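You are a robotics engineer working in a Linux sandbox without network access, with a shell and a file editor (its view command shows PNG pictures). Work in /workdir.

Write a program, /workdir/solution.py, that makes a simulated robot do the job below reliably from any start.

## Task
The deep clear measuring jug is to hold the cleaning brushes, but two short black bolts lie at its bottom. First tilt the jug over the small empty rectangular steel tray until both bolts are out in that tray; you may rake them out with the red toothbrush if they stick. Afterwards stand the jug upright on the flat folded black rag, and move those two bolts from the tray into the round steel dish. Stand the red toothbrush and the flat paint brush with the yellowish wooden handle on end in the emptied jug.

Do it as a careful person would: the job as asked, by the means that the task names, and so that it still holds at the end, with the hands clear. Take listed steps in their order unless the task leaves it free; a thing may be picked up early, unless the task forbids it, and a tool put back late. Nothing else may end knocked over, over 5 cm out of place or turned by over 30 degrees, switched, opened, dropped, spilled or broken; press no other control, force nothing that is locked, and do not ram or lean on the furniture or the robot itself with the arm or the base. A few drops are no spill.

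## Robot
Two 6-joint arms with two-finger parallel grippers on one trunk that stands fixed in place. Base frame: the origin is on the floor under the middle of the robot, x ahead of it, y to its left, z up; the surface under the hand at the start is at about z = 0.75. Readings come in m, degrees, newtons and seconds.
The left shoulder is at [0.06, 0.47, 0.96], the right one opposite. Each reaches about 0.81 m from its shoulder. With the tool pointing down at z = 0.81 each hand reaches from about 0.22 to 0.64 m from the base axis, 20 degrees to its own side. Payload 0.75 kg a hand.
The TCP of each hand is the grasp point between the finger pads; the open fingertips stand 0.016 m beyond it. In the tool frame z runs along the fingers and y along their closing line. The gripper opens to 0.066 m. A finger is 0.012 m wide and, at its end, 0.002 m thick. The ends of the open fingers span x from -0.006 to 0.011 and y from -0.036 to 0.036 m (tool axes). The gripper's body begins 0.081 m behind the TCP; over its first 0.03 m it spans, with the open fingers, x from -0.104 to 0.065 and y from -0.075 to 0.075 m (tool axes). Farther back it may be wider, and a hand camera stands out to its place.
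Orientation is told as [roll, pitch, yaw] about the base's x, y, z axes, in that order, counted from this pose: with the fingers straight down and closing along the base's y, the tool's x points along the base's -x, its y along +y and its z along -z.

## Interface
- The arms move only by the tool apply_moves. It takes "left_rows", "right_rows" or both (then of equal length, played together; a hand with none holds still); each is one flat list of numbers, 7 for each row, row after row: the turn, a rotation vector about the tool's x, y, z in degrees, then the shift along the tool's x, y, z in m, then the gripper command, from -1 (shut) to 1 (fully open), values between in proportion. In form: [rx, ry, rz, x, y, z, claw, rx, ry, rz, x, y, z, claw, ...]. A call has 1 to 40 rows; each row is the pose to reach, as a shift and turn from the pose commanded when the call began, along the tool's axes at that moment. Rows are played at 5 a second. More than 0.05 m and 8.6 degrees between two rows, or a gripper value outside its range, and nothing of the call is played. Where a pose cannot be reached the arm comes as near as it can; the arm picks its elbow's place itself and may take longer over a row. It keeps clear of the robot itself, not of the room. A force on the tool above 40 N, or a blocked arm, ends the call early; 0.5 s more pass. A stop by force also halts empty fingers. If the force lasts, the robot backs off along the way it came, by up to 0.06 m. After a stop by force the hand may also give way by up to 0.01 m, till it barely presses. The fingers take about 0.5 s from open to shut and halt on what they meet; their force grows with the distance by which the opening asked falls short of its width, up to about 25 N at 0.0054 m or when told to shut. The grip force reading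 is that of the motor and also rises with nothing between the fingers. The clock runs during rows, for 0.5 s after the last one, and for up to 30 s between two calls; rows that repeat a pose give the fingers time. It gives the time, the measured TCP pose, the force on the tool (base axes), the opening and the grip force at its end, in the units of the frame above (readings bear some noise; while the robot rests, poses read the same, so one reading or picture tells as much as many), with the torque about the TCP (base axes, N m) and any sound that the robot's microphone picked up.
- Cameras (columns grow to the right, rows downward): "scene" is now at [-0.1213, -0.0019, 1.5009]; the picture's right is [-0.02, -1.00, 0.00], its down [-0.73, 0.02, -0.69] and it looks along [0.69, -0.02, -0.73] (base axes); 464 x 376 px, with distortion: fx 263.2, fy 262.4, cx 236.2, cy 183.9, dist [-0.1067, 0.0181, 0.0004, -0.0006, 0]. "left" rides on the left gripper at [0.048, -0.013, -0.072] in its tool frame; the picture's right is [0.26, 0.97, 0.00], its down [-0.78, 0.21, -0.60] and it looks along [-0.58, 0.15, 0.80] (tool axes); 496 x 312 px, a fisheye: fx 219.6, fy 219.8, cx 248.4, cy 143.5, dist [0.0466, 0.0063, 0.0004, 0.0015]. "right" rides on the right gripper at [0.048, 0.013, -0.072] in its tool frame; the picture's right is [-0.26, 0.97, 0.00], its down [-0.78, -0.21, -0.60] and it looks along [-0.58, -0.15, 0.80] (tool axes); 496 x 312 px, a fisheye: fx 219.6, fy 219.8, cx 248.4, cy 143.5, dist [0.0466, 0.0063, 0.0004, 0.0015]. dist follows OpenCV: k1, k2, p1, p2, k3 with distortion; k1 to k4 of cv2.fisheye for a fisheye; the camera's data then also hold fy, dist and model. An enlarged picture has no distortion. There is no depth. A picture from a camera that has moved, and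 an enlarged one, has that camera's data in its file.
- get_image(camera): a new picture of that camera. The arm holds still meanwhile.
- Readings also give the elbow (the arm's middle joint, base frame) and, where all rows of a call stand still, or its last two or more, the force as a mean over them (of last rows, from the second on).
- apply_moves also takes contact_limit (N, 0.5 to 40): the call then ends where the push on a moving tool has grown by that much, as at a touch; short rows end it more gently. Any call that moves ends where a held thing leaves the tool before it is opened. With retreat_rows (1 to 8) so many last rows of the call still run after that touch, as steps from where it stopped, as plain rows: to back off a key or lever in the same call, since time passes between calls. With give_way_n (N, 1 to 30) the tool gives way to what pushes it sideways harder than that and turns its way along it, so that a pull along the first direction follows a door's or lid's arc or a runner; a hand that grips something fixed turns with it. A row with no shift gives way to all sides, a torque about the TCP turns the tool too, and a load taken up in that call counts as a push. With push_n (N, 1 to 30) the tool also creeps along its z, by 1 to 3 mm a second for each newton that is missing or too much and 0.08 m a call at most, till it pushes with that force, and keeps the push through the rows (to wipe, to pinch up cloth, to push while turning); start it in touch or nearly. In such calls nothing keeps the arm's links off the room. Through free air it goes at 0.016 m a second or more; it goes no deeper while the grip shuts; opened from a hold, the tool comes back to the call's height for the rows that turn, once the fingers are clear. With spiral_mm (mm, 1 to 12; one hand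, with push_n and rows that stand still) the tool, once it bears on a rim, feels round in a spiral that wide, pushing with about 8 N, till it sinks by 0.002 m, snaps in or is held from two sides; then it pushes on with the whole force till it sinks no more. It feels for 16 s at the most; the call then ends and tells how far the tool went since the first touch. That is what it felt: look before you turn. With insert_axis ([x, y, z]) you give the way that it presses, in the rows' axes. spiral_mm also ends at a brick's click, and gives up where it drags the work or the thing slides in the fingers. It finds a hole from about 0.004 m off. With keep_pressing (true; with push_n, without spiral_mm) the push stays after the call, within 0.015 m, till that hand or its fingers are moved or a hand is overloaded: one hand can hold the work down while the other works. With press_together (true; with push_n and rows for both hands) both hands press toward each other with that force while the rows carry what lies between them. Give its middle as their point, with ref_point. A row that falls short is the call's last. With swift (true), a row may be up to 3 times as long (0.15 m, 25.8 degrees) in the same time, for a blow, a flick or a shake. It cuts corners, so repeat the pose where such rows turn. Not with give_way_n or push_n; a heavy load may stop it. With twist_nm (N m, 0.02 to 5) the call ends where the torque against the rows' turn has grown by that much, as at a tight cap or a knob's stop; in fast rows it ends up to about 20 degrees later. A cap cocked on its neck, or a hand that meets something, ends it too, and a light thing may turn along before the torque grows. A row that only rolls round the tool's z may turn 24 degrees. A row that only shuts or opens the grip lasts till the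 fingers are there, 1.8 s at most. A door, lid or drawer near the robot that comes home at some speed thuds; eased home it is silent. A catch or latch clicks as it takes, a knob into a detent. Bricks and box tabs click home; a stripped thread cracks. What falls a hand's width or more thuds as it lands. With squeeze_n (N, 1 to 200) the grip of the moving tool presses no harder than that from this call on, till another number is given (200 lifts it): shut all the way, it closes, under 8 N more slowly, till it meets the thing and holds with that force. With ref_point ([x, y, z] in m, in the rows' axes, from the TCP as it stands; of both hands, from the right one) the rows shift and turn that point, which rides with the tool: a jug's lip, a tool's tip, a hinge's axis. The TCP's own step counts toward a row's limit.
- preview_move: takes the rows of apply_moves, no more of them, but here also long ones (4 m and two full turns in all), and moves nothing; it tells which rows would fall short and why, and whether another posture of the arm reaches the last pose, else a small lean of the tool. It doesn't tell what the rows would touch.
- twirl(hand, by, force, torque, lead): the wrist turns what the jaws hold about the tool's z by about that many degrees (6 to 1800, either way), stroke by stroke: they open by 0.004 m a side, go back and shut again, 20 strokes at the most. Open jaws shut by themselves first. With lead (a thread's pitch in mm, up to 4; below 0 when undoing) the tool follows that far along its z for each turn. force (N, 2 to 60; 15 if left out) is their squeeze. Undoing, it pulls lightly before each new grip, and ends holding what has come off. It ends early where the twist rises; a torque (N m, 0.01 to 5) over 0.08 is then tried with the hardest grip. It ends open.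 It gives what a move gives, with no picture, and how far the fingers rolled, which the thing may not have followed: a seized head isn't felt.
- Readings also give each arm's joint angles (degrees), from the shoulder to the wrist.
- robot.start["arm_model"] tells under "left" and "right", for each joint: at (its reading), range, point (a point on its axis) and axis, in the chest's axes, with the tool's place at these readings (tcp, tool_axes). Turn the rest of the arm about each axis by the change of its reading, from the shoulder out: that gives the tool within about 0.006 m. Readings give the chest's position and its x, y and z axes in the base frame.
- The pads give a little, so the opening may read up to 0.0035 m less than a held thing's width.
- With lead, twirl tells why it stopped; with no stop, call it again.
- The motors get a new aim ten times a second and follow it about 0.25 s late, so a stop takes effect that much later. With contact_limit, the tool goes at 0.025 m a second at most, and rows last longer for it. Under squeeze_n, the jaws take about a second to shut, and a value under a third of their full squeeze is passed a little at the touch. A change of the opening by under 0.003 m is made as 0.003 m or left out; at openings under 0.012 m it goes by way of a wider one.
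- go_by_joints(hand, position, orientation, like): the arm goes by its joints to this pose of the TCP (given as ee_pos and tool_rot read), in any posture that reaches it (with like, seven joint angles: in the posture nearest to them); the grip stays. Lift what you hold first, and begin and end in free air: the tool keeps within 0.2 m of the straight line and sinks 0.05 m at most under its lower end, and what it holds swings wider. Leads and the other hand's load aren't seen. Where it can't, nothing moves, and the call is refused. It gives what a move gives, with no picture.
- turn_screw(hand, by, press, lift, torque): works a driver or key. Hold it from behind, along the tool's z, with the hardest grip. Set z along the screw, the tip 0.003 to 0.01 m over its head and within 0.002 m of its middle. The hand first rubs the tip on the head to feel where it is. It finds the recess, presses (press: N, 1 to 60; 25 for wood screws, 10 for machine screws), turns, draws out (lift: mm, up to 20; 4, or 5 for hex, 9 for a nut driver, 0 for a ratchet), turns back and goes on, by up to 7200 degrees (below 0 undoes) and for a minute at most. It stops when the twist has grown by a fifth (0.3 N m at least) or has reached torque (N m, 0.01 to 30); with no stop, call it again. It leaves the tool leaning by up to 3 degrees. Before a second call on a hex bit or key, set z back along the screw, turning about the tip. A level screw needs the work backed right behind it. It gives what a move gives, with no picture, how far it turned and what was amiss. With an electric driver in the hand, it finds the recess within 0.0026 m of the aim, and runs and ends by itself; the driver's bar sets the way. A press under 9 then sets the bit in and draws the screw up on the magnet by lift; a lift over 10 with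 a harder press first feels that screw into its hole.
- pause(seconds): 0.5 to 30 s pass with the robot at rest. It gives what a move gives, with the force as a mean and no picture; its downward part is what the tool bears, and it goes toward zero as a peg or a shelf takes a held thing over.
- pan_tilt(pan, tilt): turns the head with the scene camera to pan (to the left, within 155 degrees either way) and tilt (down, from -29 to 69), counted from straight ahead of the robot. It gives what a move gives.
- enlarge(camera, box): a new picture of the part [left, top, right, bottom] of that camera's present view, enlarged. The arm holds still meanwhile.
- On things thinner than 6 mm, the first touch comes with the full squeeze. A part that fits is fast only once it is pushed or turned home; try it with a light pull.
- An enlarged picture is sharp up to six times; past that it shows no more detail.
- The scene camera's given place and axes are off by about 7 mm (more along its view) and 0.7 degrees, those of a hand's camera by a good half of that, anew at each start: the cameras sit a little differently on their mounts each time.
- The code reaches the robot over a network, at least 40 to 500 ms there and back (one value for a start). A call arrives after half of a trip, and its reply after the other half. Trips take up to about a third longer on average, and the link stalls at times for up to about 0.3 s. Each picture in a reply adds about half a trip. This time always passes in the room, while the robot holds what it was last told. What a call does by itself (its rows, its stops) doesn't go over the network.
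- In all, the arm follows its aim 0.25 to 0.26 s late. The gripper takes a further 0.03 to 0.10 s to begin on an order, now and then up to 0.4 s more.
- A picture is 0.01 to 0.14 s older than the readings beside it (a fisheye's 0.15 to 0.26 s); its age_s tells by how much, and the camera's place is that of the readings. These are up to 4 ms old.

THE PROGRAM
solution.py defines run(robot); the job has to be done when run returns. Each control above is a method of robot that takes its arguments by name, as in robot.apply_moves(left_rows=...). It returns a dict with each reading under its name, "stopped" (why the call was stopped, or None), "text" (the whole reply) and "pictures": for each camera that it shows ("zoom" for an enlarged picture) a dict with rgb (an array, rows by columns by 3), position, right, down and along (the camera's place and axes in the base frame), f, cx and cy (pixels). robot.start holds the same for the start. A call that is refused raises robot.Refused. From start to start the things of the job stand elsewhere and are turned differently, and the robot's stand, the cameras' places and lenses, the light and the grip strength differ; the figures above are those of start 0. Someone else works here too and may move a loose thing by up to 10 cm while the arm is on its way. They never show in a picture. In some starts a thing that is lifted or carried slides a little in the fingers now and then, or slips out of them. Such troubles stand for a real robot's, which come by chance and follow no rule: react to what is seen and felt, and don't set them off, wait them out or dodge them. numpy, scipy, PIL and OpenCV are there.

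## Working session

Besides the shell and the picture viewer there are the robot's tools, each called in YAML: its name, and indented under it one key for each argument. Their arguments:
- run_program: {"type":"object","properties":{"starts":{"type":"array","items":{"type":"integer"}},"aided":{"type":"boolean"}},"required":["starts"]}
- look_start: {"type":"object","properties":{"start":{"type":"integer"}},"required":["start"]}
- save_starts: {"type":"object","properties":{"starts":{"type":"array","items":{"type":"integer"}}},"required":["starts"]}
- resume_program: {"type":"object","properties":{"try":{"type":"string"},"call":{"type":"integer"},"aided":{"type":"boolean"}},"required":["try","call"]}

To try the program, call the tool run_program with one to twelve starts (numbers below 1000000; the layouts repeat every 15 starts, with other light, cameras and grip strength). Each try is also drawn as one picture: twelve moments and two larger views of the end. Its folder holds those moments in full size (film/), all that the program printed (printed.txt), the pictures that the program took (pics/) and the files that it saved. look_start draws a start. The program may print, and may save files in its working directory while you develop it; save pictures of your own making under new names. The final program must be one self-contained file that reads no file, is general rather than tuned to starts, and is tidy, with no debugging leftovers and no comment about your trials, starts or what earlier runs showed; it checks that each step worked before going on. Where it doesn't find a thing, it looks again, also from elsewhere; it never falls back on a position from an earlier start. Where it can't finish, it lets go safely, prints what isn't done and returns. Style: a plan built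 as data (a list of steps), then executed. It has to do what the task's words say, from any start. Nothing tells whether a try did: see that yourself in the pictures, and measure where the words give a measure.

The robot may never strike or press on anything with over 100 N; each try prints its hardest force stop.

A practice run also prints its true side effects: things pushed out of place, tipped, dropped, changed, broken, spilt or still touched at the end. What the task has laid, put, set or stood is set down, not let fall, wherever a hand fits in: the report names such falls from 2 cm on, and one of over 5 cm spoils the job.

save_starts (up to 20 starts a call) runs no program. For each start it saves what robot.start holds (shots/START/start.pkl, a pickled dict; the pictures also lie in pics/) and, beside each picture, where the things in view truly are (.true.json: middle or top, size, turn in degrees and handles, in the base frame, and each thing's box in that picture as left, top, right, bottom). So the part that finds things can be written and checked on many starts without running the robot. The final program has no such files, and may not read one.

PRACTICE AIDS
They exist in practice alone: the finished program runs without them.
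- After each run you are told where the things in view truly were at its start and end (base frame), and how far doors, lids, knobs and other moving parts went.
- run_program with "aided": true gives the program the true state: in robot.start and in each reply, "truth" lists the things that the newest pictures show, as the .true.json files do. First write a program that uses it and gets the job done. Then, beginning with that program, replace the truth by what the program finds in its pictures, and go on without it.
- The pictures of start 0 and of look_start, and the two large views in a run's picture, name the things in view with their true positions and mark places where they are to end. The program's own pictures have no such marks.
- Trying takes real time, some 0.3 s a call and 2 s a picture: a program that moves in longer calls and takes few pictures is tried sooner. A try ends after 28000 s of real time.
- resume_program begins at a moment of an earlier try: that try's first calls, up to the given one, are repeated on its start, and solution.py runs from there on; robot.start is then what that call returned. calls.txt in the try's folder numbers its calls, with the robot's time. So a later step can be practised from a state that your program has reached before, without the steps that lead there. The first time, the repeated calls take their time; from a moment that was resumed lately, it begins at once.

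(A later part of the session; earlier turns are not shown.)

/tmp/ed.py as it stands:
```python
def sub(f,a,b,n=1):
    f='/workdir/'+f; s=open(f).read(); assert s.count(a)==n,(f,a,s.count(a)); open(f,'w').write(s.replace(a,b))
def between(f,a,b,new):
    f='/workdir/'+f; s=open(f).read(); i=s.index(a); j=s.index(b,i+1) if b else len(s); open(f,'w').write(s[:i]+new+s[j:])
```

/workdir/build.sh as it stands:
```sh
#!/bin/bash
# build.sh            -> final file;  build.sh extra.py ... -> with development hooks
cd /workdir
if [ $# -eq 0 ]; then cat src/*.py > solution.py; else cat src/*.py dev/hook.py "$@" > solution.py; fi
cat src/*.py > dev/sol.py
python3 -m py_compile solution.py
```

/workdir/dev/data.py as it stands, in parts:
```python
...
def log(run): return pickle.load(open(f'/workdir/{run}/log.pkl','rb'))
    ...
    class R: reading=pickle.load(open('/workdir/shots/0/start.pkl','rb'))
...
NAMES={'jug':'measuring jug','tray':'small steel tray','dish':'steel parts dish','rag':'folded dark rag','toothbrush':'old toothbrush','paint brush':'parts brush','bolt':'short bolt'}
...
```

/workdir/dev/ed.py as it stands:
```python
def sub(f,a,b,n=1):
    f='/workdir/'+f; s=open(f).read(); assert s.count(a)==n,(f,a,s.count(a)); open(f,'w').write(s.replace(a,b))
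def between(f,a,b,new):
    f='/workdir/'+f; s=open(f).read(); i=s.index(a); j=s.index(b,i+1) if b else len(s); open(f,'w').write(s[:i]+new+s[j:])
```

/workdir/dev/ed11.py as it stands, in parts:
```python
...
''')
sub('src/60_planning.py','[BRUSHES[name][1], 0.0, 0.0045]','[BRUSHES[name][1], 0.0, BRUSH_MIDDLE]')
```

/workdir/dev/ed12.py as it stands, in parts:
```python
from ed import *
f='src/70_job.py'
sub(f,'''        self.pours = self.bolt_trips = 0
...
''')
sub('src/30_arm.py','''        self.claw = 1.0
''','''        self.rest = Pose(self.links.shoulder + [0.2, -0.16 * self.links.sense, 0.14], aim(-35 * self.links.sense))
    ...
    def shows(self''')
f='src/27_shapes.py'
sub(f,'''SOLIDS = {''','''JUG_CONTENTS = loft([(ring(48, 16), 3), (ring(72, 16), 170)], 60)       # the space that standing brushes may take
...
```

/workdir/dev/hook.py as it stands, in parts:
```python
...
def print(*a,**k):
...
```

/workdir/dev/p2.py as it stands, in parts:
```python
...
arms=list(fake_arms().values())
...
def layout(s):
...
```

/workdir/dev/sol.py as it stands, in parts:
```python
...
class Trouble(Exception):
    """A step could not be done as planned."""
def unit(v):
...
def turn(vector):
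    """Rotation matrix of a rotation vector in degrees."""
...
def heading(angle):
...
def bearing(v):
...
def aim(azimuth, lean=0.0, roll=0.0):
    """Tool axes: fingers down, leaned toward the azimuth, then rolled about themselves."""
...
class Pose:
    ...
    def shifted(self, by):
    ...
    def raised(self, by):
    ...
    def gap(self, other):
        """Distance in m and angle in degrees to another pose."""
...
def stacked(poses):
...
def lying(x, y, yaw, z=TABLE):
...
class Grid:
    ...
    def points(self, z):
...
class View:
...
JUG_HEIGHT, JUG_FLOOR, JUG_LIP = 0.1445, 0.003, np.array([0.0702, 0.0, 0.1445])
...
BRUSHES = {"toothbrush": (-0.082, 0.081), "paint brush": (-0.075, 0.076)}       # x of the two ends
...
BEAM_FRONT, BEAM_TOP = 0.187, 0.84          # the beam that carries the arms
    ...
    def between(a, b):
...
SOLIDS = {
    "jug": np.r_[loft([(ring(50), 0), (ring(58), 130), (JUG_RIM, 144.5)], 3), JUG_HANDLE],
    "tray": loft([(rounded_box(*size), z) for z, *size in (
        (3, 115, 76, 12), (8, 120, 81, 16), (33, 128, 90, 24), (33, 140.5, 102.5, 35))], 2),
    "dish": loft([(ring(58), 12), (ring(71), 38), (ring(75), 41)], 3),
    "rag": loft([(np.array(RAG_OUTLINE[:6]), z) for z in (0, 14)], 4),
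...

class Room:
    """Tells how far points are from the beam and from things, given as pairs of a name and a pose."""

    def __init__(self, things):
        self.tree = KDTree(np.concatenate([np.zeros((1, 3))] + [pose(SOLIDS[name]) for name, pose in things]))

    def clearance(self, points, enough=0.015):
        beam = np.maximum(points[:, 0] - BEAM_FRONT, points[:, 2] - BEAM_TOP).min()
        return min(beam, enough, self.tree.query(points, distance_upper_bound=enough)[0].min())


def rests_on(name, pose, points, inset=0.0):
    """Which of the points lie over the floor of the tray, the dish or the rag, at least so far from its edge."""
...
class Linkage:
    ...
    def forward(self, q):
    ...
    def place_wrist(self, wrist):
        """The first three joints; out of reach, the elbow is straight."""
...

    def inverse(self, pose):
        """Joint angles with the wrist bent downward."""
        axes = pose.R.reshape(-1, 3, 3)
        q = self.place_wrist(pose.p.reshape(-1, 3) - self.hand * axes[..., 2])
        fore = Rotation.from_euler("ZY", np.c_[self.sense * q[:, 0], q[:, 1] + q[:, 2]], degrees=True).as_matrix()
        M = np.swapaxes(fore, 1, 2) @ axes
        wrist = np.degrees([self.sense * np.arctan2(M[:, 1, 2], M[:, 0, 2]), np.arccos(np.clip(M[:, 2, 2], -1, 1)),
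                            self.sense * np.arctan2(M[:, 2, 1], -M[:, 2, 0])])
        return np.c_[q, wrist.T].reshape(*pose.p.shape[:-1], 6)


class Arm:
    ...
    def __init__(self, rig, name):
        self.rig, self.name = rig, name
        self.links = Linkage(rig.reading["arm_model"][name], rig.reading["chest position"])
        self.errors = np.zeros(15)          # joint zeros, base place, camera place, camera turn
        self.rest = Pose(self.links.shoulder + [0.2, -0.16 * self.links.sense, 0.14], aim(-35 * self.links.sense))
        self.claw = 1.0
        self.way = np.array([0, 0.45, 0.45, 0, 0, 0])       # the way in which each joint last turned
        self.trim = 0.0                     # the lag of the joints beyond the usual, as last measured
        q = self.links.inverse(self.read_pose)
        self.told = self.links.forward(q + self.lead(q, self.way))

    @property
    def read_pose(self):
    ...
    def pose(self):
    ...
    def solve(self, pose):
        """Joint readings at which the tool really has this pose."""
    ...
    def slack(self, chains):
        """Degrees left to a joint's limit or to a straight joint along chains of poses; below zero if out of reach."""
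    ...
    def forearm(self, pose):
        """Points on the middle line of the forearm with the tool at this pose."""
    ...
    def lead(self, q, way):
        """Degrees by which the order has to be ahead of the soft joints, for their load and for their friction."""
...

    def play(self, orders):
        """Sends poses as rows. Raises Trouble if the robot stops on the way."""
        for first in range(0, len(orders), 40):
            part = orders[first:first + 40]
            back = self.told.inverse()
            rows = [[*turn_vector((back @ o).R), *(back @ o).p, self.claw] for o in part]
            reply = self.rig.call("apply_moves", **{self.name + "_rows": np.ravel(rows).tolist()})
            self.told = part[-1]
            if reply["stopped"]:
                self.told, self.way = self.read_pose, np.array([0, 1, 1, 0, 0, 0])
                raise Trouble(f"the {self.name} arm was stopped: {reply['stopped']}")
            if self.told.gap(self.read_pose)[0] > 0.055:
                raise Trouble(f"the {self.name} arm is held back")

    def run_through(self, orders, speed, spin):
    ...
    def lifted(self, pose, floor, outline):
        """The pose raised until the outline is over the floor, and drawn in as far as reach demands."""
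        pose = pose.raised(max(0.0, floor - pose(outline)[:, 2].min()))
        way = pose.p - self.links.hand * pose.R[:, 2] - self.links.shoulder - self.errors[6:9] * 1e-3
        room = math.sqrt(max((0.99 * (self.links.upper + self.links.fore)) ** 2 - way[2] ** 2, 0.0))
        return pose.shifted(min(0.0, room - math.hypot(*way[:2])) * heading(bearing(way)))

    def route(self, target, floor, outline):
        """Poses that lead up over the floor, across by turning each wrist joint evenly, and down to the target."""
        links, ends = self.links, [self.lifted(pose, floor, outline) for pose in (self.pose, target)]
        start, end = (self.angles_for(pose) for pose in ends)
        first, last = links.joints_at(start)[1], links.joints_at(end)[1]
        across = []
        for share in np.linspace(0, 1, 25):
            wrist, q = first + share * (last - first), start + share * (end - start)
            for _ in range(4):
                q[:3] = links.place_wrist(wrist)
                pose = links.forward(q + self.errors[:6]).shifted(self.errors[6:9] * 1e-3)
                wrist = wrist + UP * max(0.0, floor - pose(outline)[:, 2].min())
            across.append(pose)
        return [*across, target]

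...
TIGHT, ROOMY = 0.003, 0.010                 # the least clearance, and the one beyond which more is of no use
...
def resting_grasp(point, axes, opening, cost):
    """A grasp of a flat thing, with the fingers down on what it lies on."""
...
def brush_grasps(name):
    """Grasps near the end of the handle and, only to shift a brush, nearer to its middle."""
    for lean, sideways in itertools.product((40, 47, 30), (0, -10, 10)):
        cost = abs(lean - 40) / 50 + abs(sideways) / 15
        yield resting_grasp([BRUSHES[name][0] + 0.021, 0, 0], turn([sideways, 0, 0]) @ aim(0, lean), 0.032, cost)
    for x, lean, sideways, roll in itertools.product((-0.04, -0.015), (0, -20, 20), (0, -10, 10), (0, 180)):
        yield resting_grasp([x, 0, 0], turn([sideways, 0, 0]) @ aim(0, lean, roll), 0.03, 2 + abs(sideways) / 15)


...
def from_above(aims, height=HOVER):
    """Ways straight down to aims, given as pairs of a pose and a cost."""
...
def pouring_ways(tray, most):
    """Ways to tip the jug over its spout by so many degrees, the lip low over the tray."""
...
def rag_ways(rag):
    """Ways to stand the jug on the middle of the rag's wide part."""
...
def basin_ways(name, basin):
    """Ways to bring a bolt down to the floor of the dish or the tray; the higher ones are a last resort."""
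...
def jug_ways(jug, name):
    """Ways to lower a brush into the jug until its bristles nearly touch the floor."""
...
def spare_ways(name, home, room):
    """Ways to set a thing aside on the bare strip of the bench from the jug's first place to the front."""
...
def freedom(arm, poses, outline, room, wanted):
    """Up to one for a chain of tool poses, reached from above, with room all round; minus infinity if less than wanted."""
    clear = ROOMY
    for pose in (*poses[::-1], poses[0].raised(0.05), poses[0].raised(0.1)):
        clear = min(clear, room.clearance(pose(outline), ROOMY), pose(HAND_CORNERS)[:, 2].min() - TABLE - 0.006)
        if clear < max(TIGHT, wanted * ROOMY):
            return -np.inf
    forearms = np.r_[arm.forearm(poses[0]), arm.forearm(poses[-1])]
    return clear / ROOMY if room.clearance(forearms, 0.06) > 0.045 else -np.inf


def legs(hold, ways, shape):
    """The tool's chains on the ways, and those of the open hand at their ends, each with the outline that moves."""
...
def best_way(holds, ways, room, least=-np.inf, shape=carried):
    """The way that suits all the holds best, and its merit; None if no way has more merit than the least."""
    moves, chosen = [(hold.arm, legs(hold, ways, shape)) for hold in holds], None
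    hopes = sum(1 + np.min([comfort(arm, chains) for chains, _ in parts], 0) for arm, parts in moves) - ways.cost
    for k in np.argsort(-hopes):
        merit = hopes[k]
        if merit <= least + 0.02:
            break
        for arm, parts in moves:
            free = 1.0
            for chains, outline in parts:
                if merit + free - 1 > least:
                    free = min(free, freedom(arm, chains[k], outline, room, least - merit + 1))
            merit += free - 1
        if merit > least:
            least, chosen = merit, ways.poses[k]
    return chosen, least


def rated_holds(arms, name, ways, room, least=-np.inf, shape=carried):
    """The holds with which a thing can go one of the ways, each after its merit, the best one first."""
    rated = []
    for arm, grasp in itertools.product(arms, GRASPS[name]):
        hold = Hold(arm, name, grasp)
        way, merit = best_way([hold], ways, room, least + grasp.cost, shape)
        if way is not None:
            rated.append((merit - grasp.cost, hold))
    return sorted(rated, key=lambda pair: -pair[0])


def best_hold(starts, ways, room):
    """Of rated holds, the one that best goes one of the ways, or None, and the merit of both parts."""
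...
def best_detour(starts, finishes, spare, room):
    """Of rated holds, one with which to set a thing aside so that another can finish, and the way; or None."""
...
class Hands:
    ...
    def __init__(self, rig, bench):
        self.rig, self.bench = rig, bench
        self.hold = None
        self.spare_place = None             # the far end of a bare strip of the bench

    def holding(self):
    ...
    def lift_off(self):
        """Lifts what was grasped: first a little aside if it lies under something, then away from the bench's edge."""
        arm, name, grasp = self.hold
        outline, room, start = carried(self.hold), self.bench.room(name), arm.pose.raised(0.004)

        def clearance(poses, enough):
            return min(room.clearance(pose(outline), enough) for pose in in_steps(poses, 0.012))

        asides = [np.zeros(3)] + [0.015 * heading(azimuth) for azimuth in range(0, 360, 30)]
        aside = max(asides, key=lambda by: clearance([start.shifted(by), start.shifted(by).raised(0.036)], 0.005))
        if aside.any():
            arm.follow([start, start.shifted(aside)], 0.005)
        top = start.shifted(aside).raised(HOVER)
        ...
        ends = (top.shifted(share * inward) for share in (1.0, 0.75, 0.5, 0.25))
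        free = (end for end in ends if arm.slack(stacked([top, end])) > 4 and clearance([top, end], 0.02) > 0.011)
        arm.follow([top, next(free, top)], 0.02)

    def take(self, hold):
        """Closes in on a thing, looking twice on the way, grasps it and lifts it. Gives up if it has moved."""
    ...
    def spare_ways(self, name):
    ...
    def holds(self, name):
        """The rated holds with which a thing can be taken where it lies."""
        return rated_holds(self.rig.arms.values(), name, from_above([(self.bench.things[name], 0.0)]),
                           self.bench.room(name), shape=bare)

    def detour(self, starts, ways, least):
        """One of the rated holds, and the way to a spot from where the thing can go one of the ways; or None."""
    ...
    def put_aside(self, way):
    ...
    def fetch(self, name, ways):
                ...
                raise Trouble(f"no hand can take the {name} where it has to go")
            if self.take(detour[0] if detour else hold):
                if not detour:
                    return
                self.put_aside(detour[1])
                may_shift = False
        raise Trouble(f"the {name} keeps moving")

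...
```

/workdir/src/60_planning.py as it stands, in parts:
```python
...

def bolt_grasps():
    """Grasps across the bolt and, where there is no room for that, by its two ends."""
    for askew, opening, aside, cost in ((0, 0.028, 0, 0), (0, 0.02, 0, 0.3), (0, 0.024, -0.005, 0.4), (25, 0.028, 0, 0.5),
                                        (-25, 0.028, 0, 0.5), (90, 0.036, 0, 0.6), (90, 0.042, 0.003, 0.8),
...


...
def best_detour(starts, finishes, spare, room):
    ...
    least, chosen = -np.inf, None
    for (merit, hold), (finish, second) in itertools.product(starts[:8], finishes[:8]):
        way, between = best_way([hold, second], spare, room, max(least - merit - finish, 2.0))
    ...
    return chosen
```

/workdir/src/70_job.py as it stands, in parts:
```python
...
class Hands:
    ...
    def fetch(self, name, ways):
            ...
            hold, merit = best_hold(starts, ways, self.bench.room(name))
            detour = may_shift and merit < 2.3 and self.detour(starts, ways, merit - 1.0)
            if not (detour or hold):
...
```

```bash
cd /workdir/dev && python3 - <<'E'
from ed import *
# --- arm: resync, fall short, drawn in
sub('src/30_arm.py','''        q = self.links.inverse(self.read_pose)
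        self.told = self.links.forward(q + self.lead(q, self.way))

''','''        self.told = self.likely_order()

''')
sub('src/30_arm.py','''    def play(self, orders):
''','''    def likely_order(self):
        """The order under which the arm would rest where it is."""
        q = self.links.inverse(self.read_pose)
        return self.links.forward(q + self.lead(q, self.way))

    def play(self, orders):
''')
sub('src/30_arm.py','''            if self.told.gap(self.read_pose)[0] > 0.055:
                raise Trouble(f"the {self.name} arm is held back")
''','''            if "out of reach" in reply["text"] or self.told.gap(self.read_pose)[0] > 0.055:
                self.told = self.likely_order()
                raise Trouble(f"the {self.name} arm fell short of its aim")
''')
sub('src/30_arm.py','''    def inverse(self, pose):
        """Joint angles with the wrist bent downward."""
''','''    def drawn_in(self, wrist):
        """The level shift that brings the wrist within reach."""
        way = wrist - self.shoulder
        room = math.sqrt(max((0.99 * (self.upper + self.fore)) ** 2 - way[2] ** 2, 0.0))
        return min(0.0, room - math.hypot(*way[:2])) * heading(bearing(way))

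    def inverse(self, pose):
        """Joint angles with the wrist bent downward."""
''')
sub('src/30_arm.py','''        way = pose.p - self.links.hand * pose.R[:, 2] - self.links.shoulder - self.errors[6:9] * 1e-3
        room = math.sqrt(max((0.99 * (self.links.upper + self.links.fore)) ** 2 - way[2] ** 2, 0.0))
        return pose.shifted(min(0.0, room - math.hypot(*way[:2])) * heading(bearing(way)))
''','''        return pose.shifted(self.links.drawn_in(pose.p - self.links.hand * pose.R[:, 2] - self.errors[6:9] * 1e-3))
''')
sub('src/30_arm.py','''                q[:3] = links.place_wrist(wrist)
''','''                q[:3] = links.place_wrist(wrist + links.drawn_in(wrist))
''')
# --- beam
sub('src/27_shapes.py','''class Room:
''','''def off_beam(points):
    return np.maximum(points[:, 0] - BEAM_FRONT, points[:, 2] - BEAM_TOP).min()


class Room:
''')
sub('src/27_shapes.py','''        beam = np.maximum(points[:, 0] - BEAM_FRONT, points[:, 2] - BEAM_TOP).min()
        return min(beam, enough,''','''        return min(off_beam(points), enough,''')
sub('src/60_planning.py','''    forearms = np.r_[arm.forearm(poses[0]), arm.forearm(poses[-1])]
    return clear / ROOMY if room.clearance(forearms, 0.06) > 0.045 else -np.inf
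''','''    for pose in (poses[0], poses[-1]):
        read = arm.links.forward(arm.solve(pose))       # the robot keeps off its own beam by its readings
        if off_beam(read(outline)) < -0.004 or room.clearance(arm.forearm(pose), 0.06) < 0.045:
            return -np.inf
    return clear / ROOMY
''')
sub('src/60_planning.py','''    """Grasps near the end of the handle and, only to shift a brush, nearer to its middle."""''','''    """Grasps near the end of the handle and, mainly to shift a brush, elsewhere along it."""''')
sub('src/60_planning.py','''    for x, lean, sideways, roll in itertools.product((-0.04, -0.015), (0, -20, 20), (0, -10, 10), (0, 180)):
        yield resting_grasp([x, 0, 0], turn([sideways, 0, 0]) @ aim(0, lean, roll), 0.03, 2 + abs(sideways) / 15)
''','''    for x, opening, cost in ((-0.04, 0.03, 2.0), (-0.015, 0.03, 2.0), (-0.065, 0.03, 3.0), (0.03, 0.044, 3.0)):
        for lean, sideways, roll in itertools.product((0, -20, 20, -42, 42), (0, -10, 10), (0, 180)):
            yield resting_grasp([x, 0, 0], turn([sideways, 0, 0]) @ aim(0, lean, roll), opening,
                                cost + abs(sideways) / 15 + (abs(lean) > 20))
''')
sub('src/60_planning.py','''    moves, chosen = [(hold.arm, legs(hold, ways, shape)) for hold in holds], None
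''','''    if least >= 2 * len(holds):
        return None, least
    moves, chosen = [(hold.arm, legs(hold, ways, shape)) for hold in holds], None
''')
# --- hands
between('src/70_job.py','''        asides = [np.zeros(3)]''','''        if aside.any():''','''        def room_to_rise(aside):
            poses = [start.shifted(0.015 * unit(aside)), start.shifted(aside), start.shifted(aside).raised(JUG_HEIGHT)]
            return clearance(poses, 0.005) if arm.slack(stacked(poses[:2])) > 0 else -1.0

        aside = np.zeros(3)
        if room_to_rise(aside) < 0.005:
            aside = max([aside] + [length * heading(azimuth) for length in (0.015, 0.035, 0.06)
                                   for azimuth in range(0, 360, 30)], key=room_to_rise)
''')
sub('src/70_job.py','''clearance([top, end], 0.02) > 0.011)''','''clearance([top, end, end.raised(0.1)], 0.02) > 0.011)''')
sub('src/70_job.py','''        self.hold = None
        self.spare_place = None ''','''        self.hold = None
        self.failed = []                    # holds that went wrong, and are less likely to be chosen again
        self.spare_place = None ''')
sub('src/70_job.py','''        return rated_holds(self.rig.arms.values(), name, from_above([(self.bench.things[name], 0.0)]),
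                           self.bench.room(name), shape=bare)
''','''        here = from_above([(self.bench.things[name], 0.0)])
        rated = rated_holds(self.rig.arms.values(), name, here, self.bench.room(name), shape=bare)
        return best_first((merit - 0.4 * self.failed.count(hold), hold) for merit, hold in rated)
''')
sub('src/60_planning.py','''    return sorted(rated, key=lambda pair: -pair[0])
''','''    return best_first(rated)
''')
sub('src/60_planning.py','''def rated_holds(''','''def best_first(rated):
    return sorted(rated, key=lambda pair: -pair[0])


def rated_holds(''')
sub('src/70_job.py','''            if self.take(detour[0] if detour else hold):
                if not detour:
                    return
                self.put_aside(detour[1])
                may_shift = False
''','''            hold = detour[0] if detour else hold
            try:
                taken = self.take(hold)
            except Trouble:
                self.failed.append(hold)
                raise
            if taken and not detour:
                return
            if taken:
                self.put_aside(detour[1])
                may_shift = False
''')
E
cd .. && ./build.sh dev/dbg.py && cat > dev/p3.py <<'E'
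from p2 import *
import sol
def tryplan(th,name,ways,home):
    t0=time.time(); room=Room([(n,p) for n,p in th.items() if n!=name]); out='direct'; th=dict(th)
    for k in range(2):
        starts=rated_holds(arms,name,from_above([(th[name],0)]),room,shape=bare)
        if not starts: return 'NOSTART',None,time.time()-t0
        h,m=best_hold(starts,ways,room)
        if m>2.3 or k: break
        d=best_detour(starts,rated_holds(arms,name,ways,room,m-1.0),spare_ways(name,home,room),room)
        if not d: break
        th[name]=d[1][-1]; out=f'detour(c{d[0].grasp.cost:.1f})'
    if not h: return 'NOFINISH '+out,None,time.time()-t0
    w,f=best_way([h],ways,room)
    return f'{out} m{m:.1f}',w[-1],time.time()-t0
def free_spot(th,name,p):
    room=Room([(n,q) for n,q in th.items() if n!=name and n!='rag']); pts=p(SOLIDS[name])
    return room.clearance(pts)>0.003 and pts[:,0].min()>0.215 and not any(rests_on(n,th[n],p.p) for n in('tray','dish','jug') if n!=name)
if __name__=='__main__':
  rng=np.random.default_rng(int(sys.argv[1]))
  for it in range(int(sys.argv[2])):
    s=rng.integers(15); th=layout(s); home=th['jug'].p
    r,th['jug'],t=tryplan(th,'jug',rag_ways(th['rag']),home)
    for k in range(4):
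        b=list(BRUSHES)[k%2]
        while True:
            if k<2: p=lying(*(th['jug'].p[:2]+rng.uniform(0.05,0.18)*heading(rng.uniform(0,360))[:2]),rng.uniform(0,360))
            else: p=lying(rng.uniform(0.25,0.55),rng.uniform(-0.3,0.2),rng.uniform(0,360))
            if free_spot(th,b,p): break
        t2=dict(th); t2[b]=p
        r,_,t=tryplan(t2,b,jug_ways(th['jug'],b),home)
        print(s,b[:5],p.p[:2],round(p.yaw),'jug',th['jug'].p[:2],round(th['jug'].yaw),r,f'{t:.0f}s',flush=True)
E
cd dev; export OMP_NUM_THREADS=1 OPENBLAS_NUM_THREADS=1; (timeout 550 python3 p3.py 1 12 > v/p3a.txt &  timeout 550 python3 p3.py 2 12 > v/p3b.txt; wait); cat v/p3a.txt v/p3b.txt
```

```text
bash: v/p3b.txt: No such file or directory
bash: v/p3a.txt: No such file or directory
cat: v/p3a.txt: No such file or directory
cat: v/p3b.txt: No such file or directory
```

```bash
cd /workdir/dev; export OMP_NUM_THREADS=1 OPENBLAS_NUM_THREADS=1; (timeout 550 python3 p3.py 1 12 > ../v/p3a.txt &  timeout 550 python3 p3.py 2 12 > ../v/p3b.txt; wait); cat ../v/p3a.txt ../v/p3b.txt | grep -c . ; grep -h "NO" ../v/p3a.txt ../v/p3b.txt; cat ../v/p3[ab].txt | awk '{print $NF}' | sort -n | tail -5; cat ../v/p3[ab].txt | grep -o "direct\|detour(c[0-9.]*)" | sort | uniq -c
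```

```text
37
3 tooth [0.334 0.349] -176 jug [0.377 0.288] 120 NOSTART 0s
8 tooth [0.381 0.13 ] -78 jug [0.301 0.169] 130 NOSTART 0s
57s
58s
63s
71s
81s
      2 detour(c0.0)
      1 detour(c0.2)
      1 detour(c0.7)
      2 detour(c0.9)
     12 detour(c2.0)
      5 detour(c2.7)
      2 detour(c3.0)
      2 detour(c3.7)
      8 direct
```

```bash
cd /workdir/dev; export OMP_NUM_THREADS=1 OPENBLAS_NUM_THREADS=1; cat ../v/p3a.txt | head -20; timeout 500 python3 -m cProfile -s cumtime p3.py 1 2 | head -45 | cut -c1-150
```

```text
7 tooth [0.547 0.359] -18 jug [0.44  0.222] 120 direct m2.3 0s
7 paint [0.296 0.187] 119 jug [0.44  0.222] 120 detour(c0.9) m3.8 3s
7 tooth [ 0.487 -0.148] 163 jug [0.44  0.222] 120 detour(c2.7) m3.5 27s
7 paint [ 0.29  -0.098] 73 jug [0.44  0.222] 120 detour(c2.0) m3.6 29s
7 tooth [0.3   0.185] 100 jug [0.44  0.222] 120 direct m3.2 3s
7 paint [0.552 0.158] 14 jug [0.44  0.222] 120 detour(c3.7) m3.8 29s
7 tooth [ 0.409 -0.07 ] 22 jug [0.44  0.222] 120 detour(c0.0) m3.8 6s
7 paint [0.442 0.126] -147 jug [0.44  0.222] 120 detour(c3.7) m3.8 32s
12 tooth [0.392 0.253] -65 jug [0.304 0.135] 130 direct m3.7 2s
12 paint [0.36  0.279] 29 jug [0.304 0.135] 130 detour(c2.0) m3.4 81s
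12 tooth [0.507 0.131] -44 jug [0.304 0.135] 130 detour(c0.9) m3.4 7s
12 paint [ 0.392 -0.163] 3 jug [0.304 0.135] 130 direct m3.0 2s
3 tooth [0.351 0.157] -59 jug [0.377 0.288] 120 detour(c2.7) m3.6 40s
3 paint [0.527 0.253] 54 jug [0.377 0.288] 120 detour(c2.0) m3.8 71s
3 tooth [0.395 0.147] 152 jug [0.377 0.288] 120 detour(c2.0) m3.8 51s
3 paint [0.526 0.113] -41 jug [0.377 0.288] 120 detour(c2.0) m3.8 48s
1 tooth [0.528 0.329] -63 jug [0.382 0.268] 120 direct m3.8 3s
1 paint [0.442 0.394] 143 jug [0.382 0.268] 120 direct m3.2 2s
1 tooth [0.282 0.017] 137 jug [0.382 0.268] 120 detour(c0.0) m3.8 63s
1 paint [0.468 0.027] 155 jug [0.382 0.268] 120 detour(c2.0) m3.8 43s
7 tooth [0.547 0.359] -18 jug [0.44  0.222] 120 direct m2.3 1s
7 paint [0.296 0.187] 119 jug [0.44  0.222] 120 detour(c0.9) m3.8 5s
7 tooth [ 0.487 -0.148] 163 jug [0.44  0.222] 120 detour(c2.7) m3.5 29s
7 paint [ 0.29  -0.098] 73 jug [0.44  0.222] 120 detour(c2.0) m3.6 32s
7 tooth [0.3   0.185] 100 jug [0.44  0.222] 120 direct m3.2 2s
7 paint [0.552 0.158] 14 jug [0.44  0.222] 120 detour(c3.7) m3.8 29s
7 tooth [ 0.409 -0.07 ] 22 jug [0.44  0.222] 120 detour(c0.0) m3.8 4s
7 paint [0.442 0.126] -147 jug [0.44  0.222] 120 detour(c3.7) m3.8 30s
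         7260374 function calls (7243628 primitive calls) in 136.042 seconds

   Ordered by: cumulative time

   ncalls  tottime  percall  cumtime  percall filename:lineno(function)
    522/1    0.012    0.000  136.050  136.050 {built-in method builtins.exec}
        1    0.005    0.005  136.050  136.050 p3.py:1(<module>)
       10    0.003    0.000  133.347   13.335 p3.py:3(tryplan)
     6340    0.576    0.000  132.766    0.021 sol.py:1337(best_way)
       22    0.103    0.005  118.964    5.407 sol.py:1362(rated_holds)
    29723    1.258    0.000  113.431    0.004 sol.py:1316(freedom)
    45170    0.348    0.000  101.954    0.002 sol.py:654(clearance)
    45170   95.187    0.002   99.132    0.002 _kdtree.py:363(query)
     4219    0.025    0.000   15.367    0.004 {built-in method builtins.sum}
     8514    0.047    0.000   15.342    0.002 sol.py:1342(<genexpr>)
     8590    0.184    0.000   15.174    0.002 sol.py:1310(comfort)
     8590    0.801    0.000   14.988    0.002 sol.py:771(slack)
    17780   10.488    0.001   14.381    0.001 sol.py:714(inverse)
    13184    0.355    0.000   14.133    0.001 sol.py:767(solve)
       16    0.014    0.001    9.597    0.600 sol.py:1373(best_hold)
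    85959    4.555    0.000    4.639    0.000 sol.py:94(__call__)
       72    0.008    0.000    3.481    0.048 __init__.py:1(<module>)
   252537    3.169    0.000    3.169    0.000 {method 'reduce' of 'numpy.ufunc' objects}
     4295    0.069    0.000    2.903    0.001 sol.py:1330(legs)
        6    0.001    0.000    2.838    0.473 sol.py:1383(best_detour)
   148064    0.547    0.000    2.578    0.000 fromnumeric.py:51(_wrapfunc)
    90384    0.278    0.000    2.373    0.000 fromnumeric.py:211(reshape)
   143460    0.221    0.000    2.308    0.000 {method 'min' of 'numpy.ndarray' objects}
   354192    0.973    0.000    2.124    0.000 sol.py:91(__getitem__)
   143461    0.122    0.000    2.087    0.000 _methods.py:45(_amin)
     8622    1.747    0.000    2.011    0.000 sol.py:88(__matmul__)
    17780    1.739    0.000    2.003    0.000 sol.py:700(place_wrist)
   443942    0.470    0.000    1.995    0.000 sol.py:85(__init__)
  1141406    1.875    0.000    1.875    0.000 {built-in method numpy.array}
     4594    0.038    0.000    1.650    0.000 sol.py:786(forearm)
    642/1    0.009    0.000    1.617    1.617 <frozen importlib._bootstrap>:1349(_find_and_load)
    640/1    0.006    0.000    1.617    1.617 <frozen importlib._bootstrap>:1304(_find_and_load_unlocked)
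```

```bash
cd /workdir/dev && python3 - <<'E'
from ed import *
sub('src/70_job.py','self.detour(starts, ways, merit - 1.0)','self.detour(starts, ways, max(0.0, merit - 1.0))')
between('src/60_planning.py','''    for x, opening, cost in ((-0.04''','''

def bolt_grasps''','''    for x, opening, cost in ((-0.04, 0.03, 2.0), (-0.015, 0.03, 2.0), (-0.068, 0.03, 3.0), (0.03, 0.044, 3.0), (0.062, 0.044, 4.0)):
        for lean, sideways, roll in itertools.product((0, -20, 20, -42, 42), (0, -10, 10, -24, 24), (0, 180)):
            yield resting_grasp([x, 0, 0], turn([sideways, 0, 0]) @ aim(0, lean, roll), opening,
                                cost + (sideways / 12) ** 2 + (abs(lean) > 20))
''')
sub('dev/p3.py','m-1.0','max(0,m-1.0)')
E
cd .. && ./build.sh dev/dbg.py; cd dev; export OMP_NUM_THREADS=1 OPENBLAS_NUM_THREADS=1; (timeout 550 python3 p3.py 1 25 > ../v/p3a.txt &  timeout 550 python3 p3.py 2 25 > ../v/p3b.txt; wait); cat ../v/p3a.txt ../v/p3b.txt | grep -c . ; grep -h "NO" ../v/p3a.txt ../v/p3b.txt; cat ../v/p3[ab].txt | awk '{print $NF}' | sort -n | tail -5; cat ../v/p3[ab].txt | grep -o "direct\|detour(c[0-9.]*)" | sort | uniq -c
```

```text
138
2 tooth [ 0.4   -0.261] 176 jug [0.416 0.178] 120 NOSTART 1s
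9 paint [0.399 0.244] 158 jug [0.404 0.126] 120 NOFINISH direct 4s
6 tooth [ 0.348 -0.254] -97 jug [0.401 0.249] 120 NOSTART 1s
28s
30s
30s
31s
35s
      3 detour(c0.0)
      4 detour(c0.2)
      3 detour(c0.7)
      5 detour(c0.9)
     45 detour(c2.0)
     10 detour(c2.7)
      6 detour(c3.0)
      3 detour(c3.7)
      4 detour(c4.0)
      2 detour(c4.7)
      1 detour(c5.0)
      4 detour(c6.0)
      2 detour(c8.0)
     44 direct
```

```bash
cd /workdir/dev && python3 - <<'E'
from ed import *
sub('src/60_planning.py','itertools.product(starts[:8], finishes[:8])','itertools.product(starts[:32], finishes[:8])')
E
export OMP_NUM_THREADS=1 OPENBLAS_NUM_THREADS=1; cat > mv.py <<'E'
from data import *
for run in sorted(sum((glob.glob(f'/workdir/runs/{p}*') for p in sys.argv[1:]),[])):
    try: L=log(run[9:])
    except Exception: continue
    last={}; held={}
    for e in L:
        h=e.get('hold')
        if h: held[NAMES[h[1]]]=e['n']
        for t in e['truth'] or []:
            n=t['name']
            if n not in NAMES.values() or 'bolt' in n: continue
            cur=(np.array(t['centre']),t['yaw'],e['n'])
            if n in last and held.get(n,-1)<last[n][2] and np.linalg.norm(cur[0]-last[n][0])>0.008:
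                print(run[14:],e['n'],e['tag'],n[:13],last[n][0],last[n][1],'->',cur[0],cur[1],'d',round(np.linalg.norm(cur[0]-last[n][0]),3))
            last[n]=cur
E
python3 mv.py 020 021 | cut -c1-170
```

```text
020_start10 287 sight jug old toothbrus [0.332 0.121 0.84 ] -71.0 -> [0.324 0.075 0.833] 79.0 d 0.047
021_start24 255 finds_again paint brush parts brush [ 0.257 -0.156  0.754] -93.0 -> [ 0.304 -0.129  0.754] -87.0 d 0.054
021_start31 244 recover old toothbrus [ 0.435 -0.074  0.757] -34.0 -> [ 0.428 -0.07   0.757] -34.0 d 0.008
```

```bash
cd /workdir && ./build.sh dev/dbg.py && cat > dev/p4.py <<'E'
from p3 import *
rng=np.random.default_rng(int(sys.argv[1]))
def moved(th,n):
    for _ in range(200):
        p=lying(*(th[n].p[:2]+rng.uniform(0.03,0.1)*heading(rng.uniform(0,360))[:2]),th[n].yaw+rng.uniform(-30,30))
        room=Room([(m,q) for m,q in th.items() if m!=n]); pts=p(SOLIDS[n])
        if room.clearance(pts)>0.01 and pts[:,0].min()>0.22: return p
    return th[n]
for it in range(int(sys.argv[2])):
    s=rng.integers(15); th=layout(s); home=th['jug'].p; n=['jug','jug','tray','dish','rag'][it%5]; old=th[n].p; th[n]=moved(th,n); out=[]
    out.append(tryplan(th,'jug',pouring_ways(th['tray'],125),home)[0])
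    r,j,_=tryplan(th,'jug',rag_ways(th['rag']),home); out.append(r); th['jug']=j or th['jug']
    if n in('tray','dish'):
        for k in range(2):
            th['bolt']=th['tray']@lying(rng.uniform(-.1,.1),rng.uniform(-.065,.065),rng.uniform(0,360),0.002); out.append(tryplan(th,'bolt',basin_ways('dish',th['dish']),home)[0]); del th['bolt']
    if n=='rag':
        for b in BRUSHES: out.append(tryplan(th,b,jug_ways(th['jug'],b),home)[0])
    print(s,n,old[:2],'->',th[n].p[:2],out,flush=True)
E
cd dev; export OMP_NUM_THREADS=1 OPENBLAS_NUM_THREADS=1; nohup python3 p4.py 1 60 > ../v/p4a.txt 2>&1 & 
cd /workdir/dev; nohup python3 p4.py 2 60 > ../v/p4b.txt 2>&1 &
```

```text
(no output)
```

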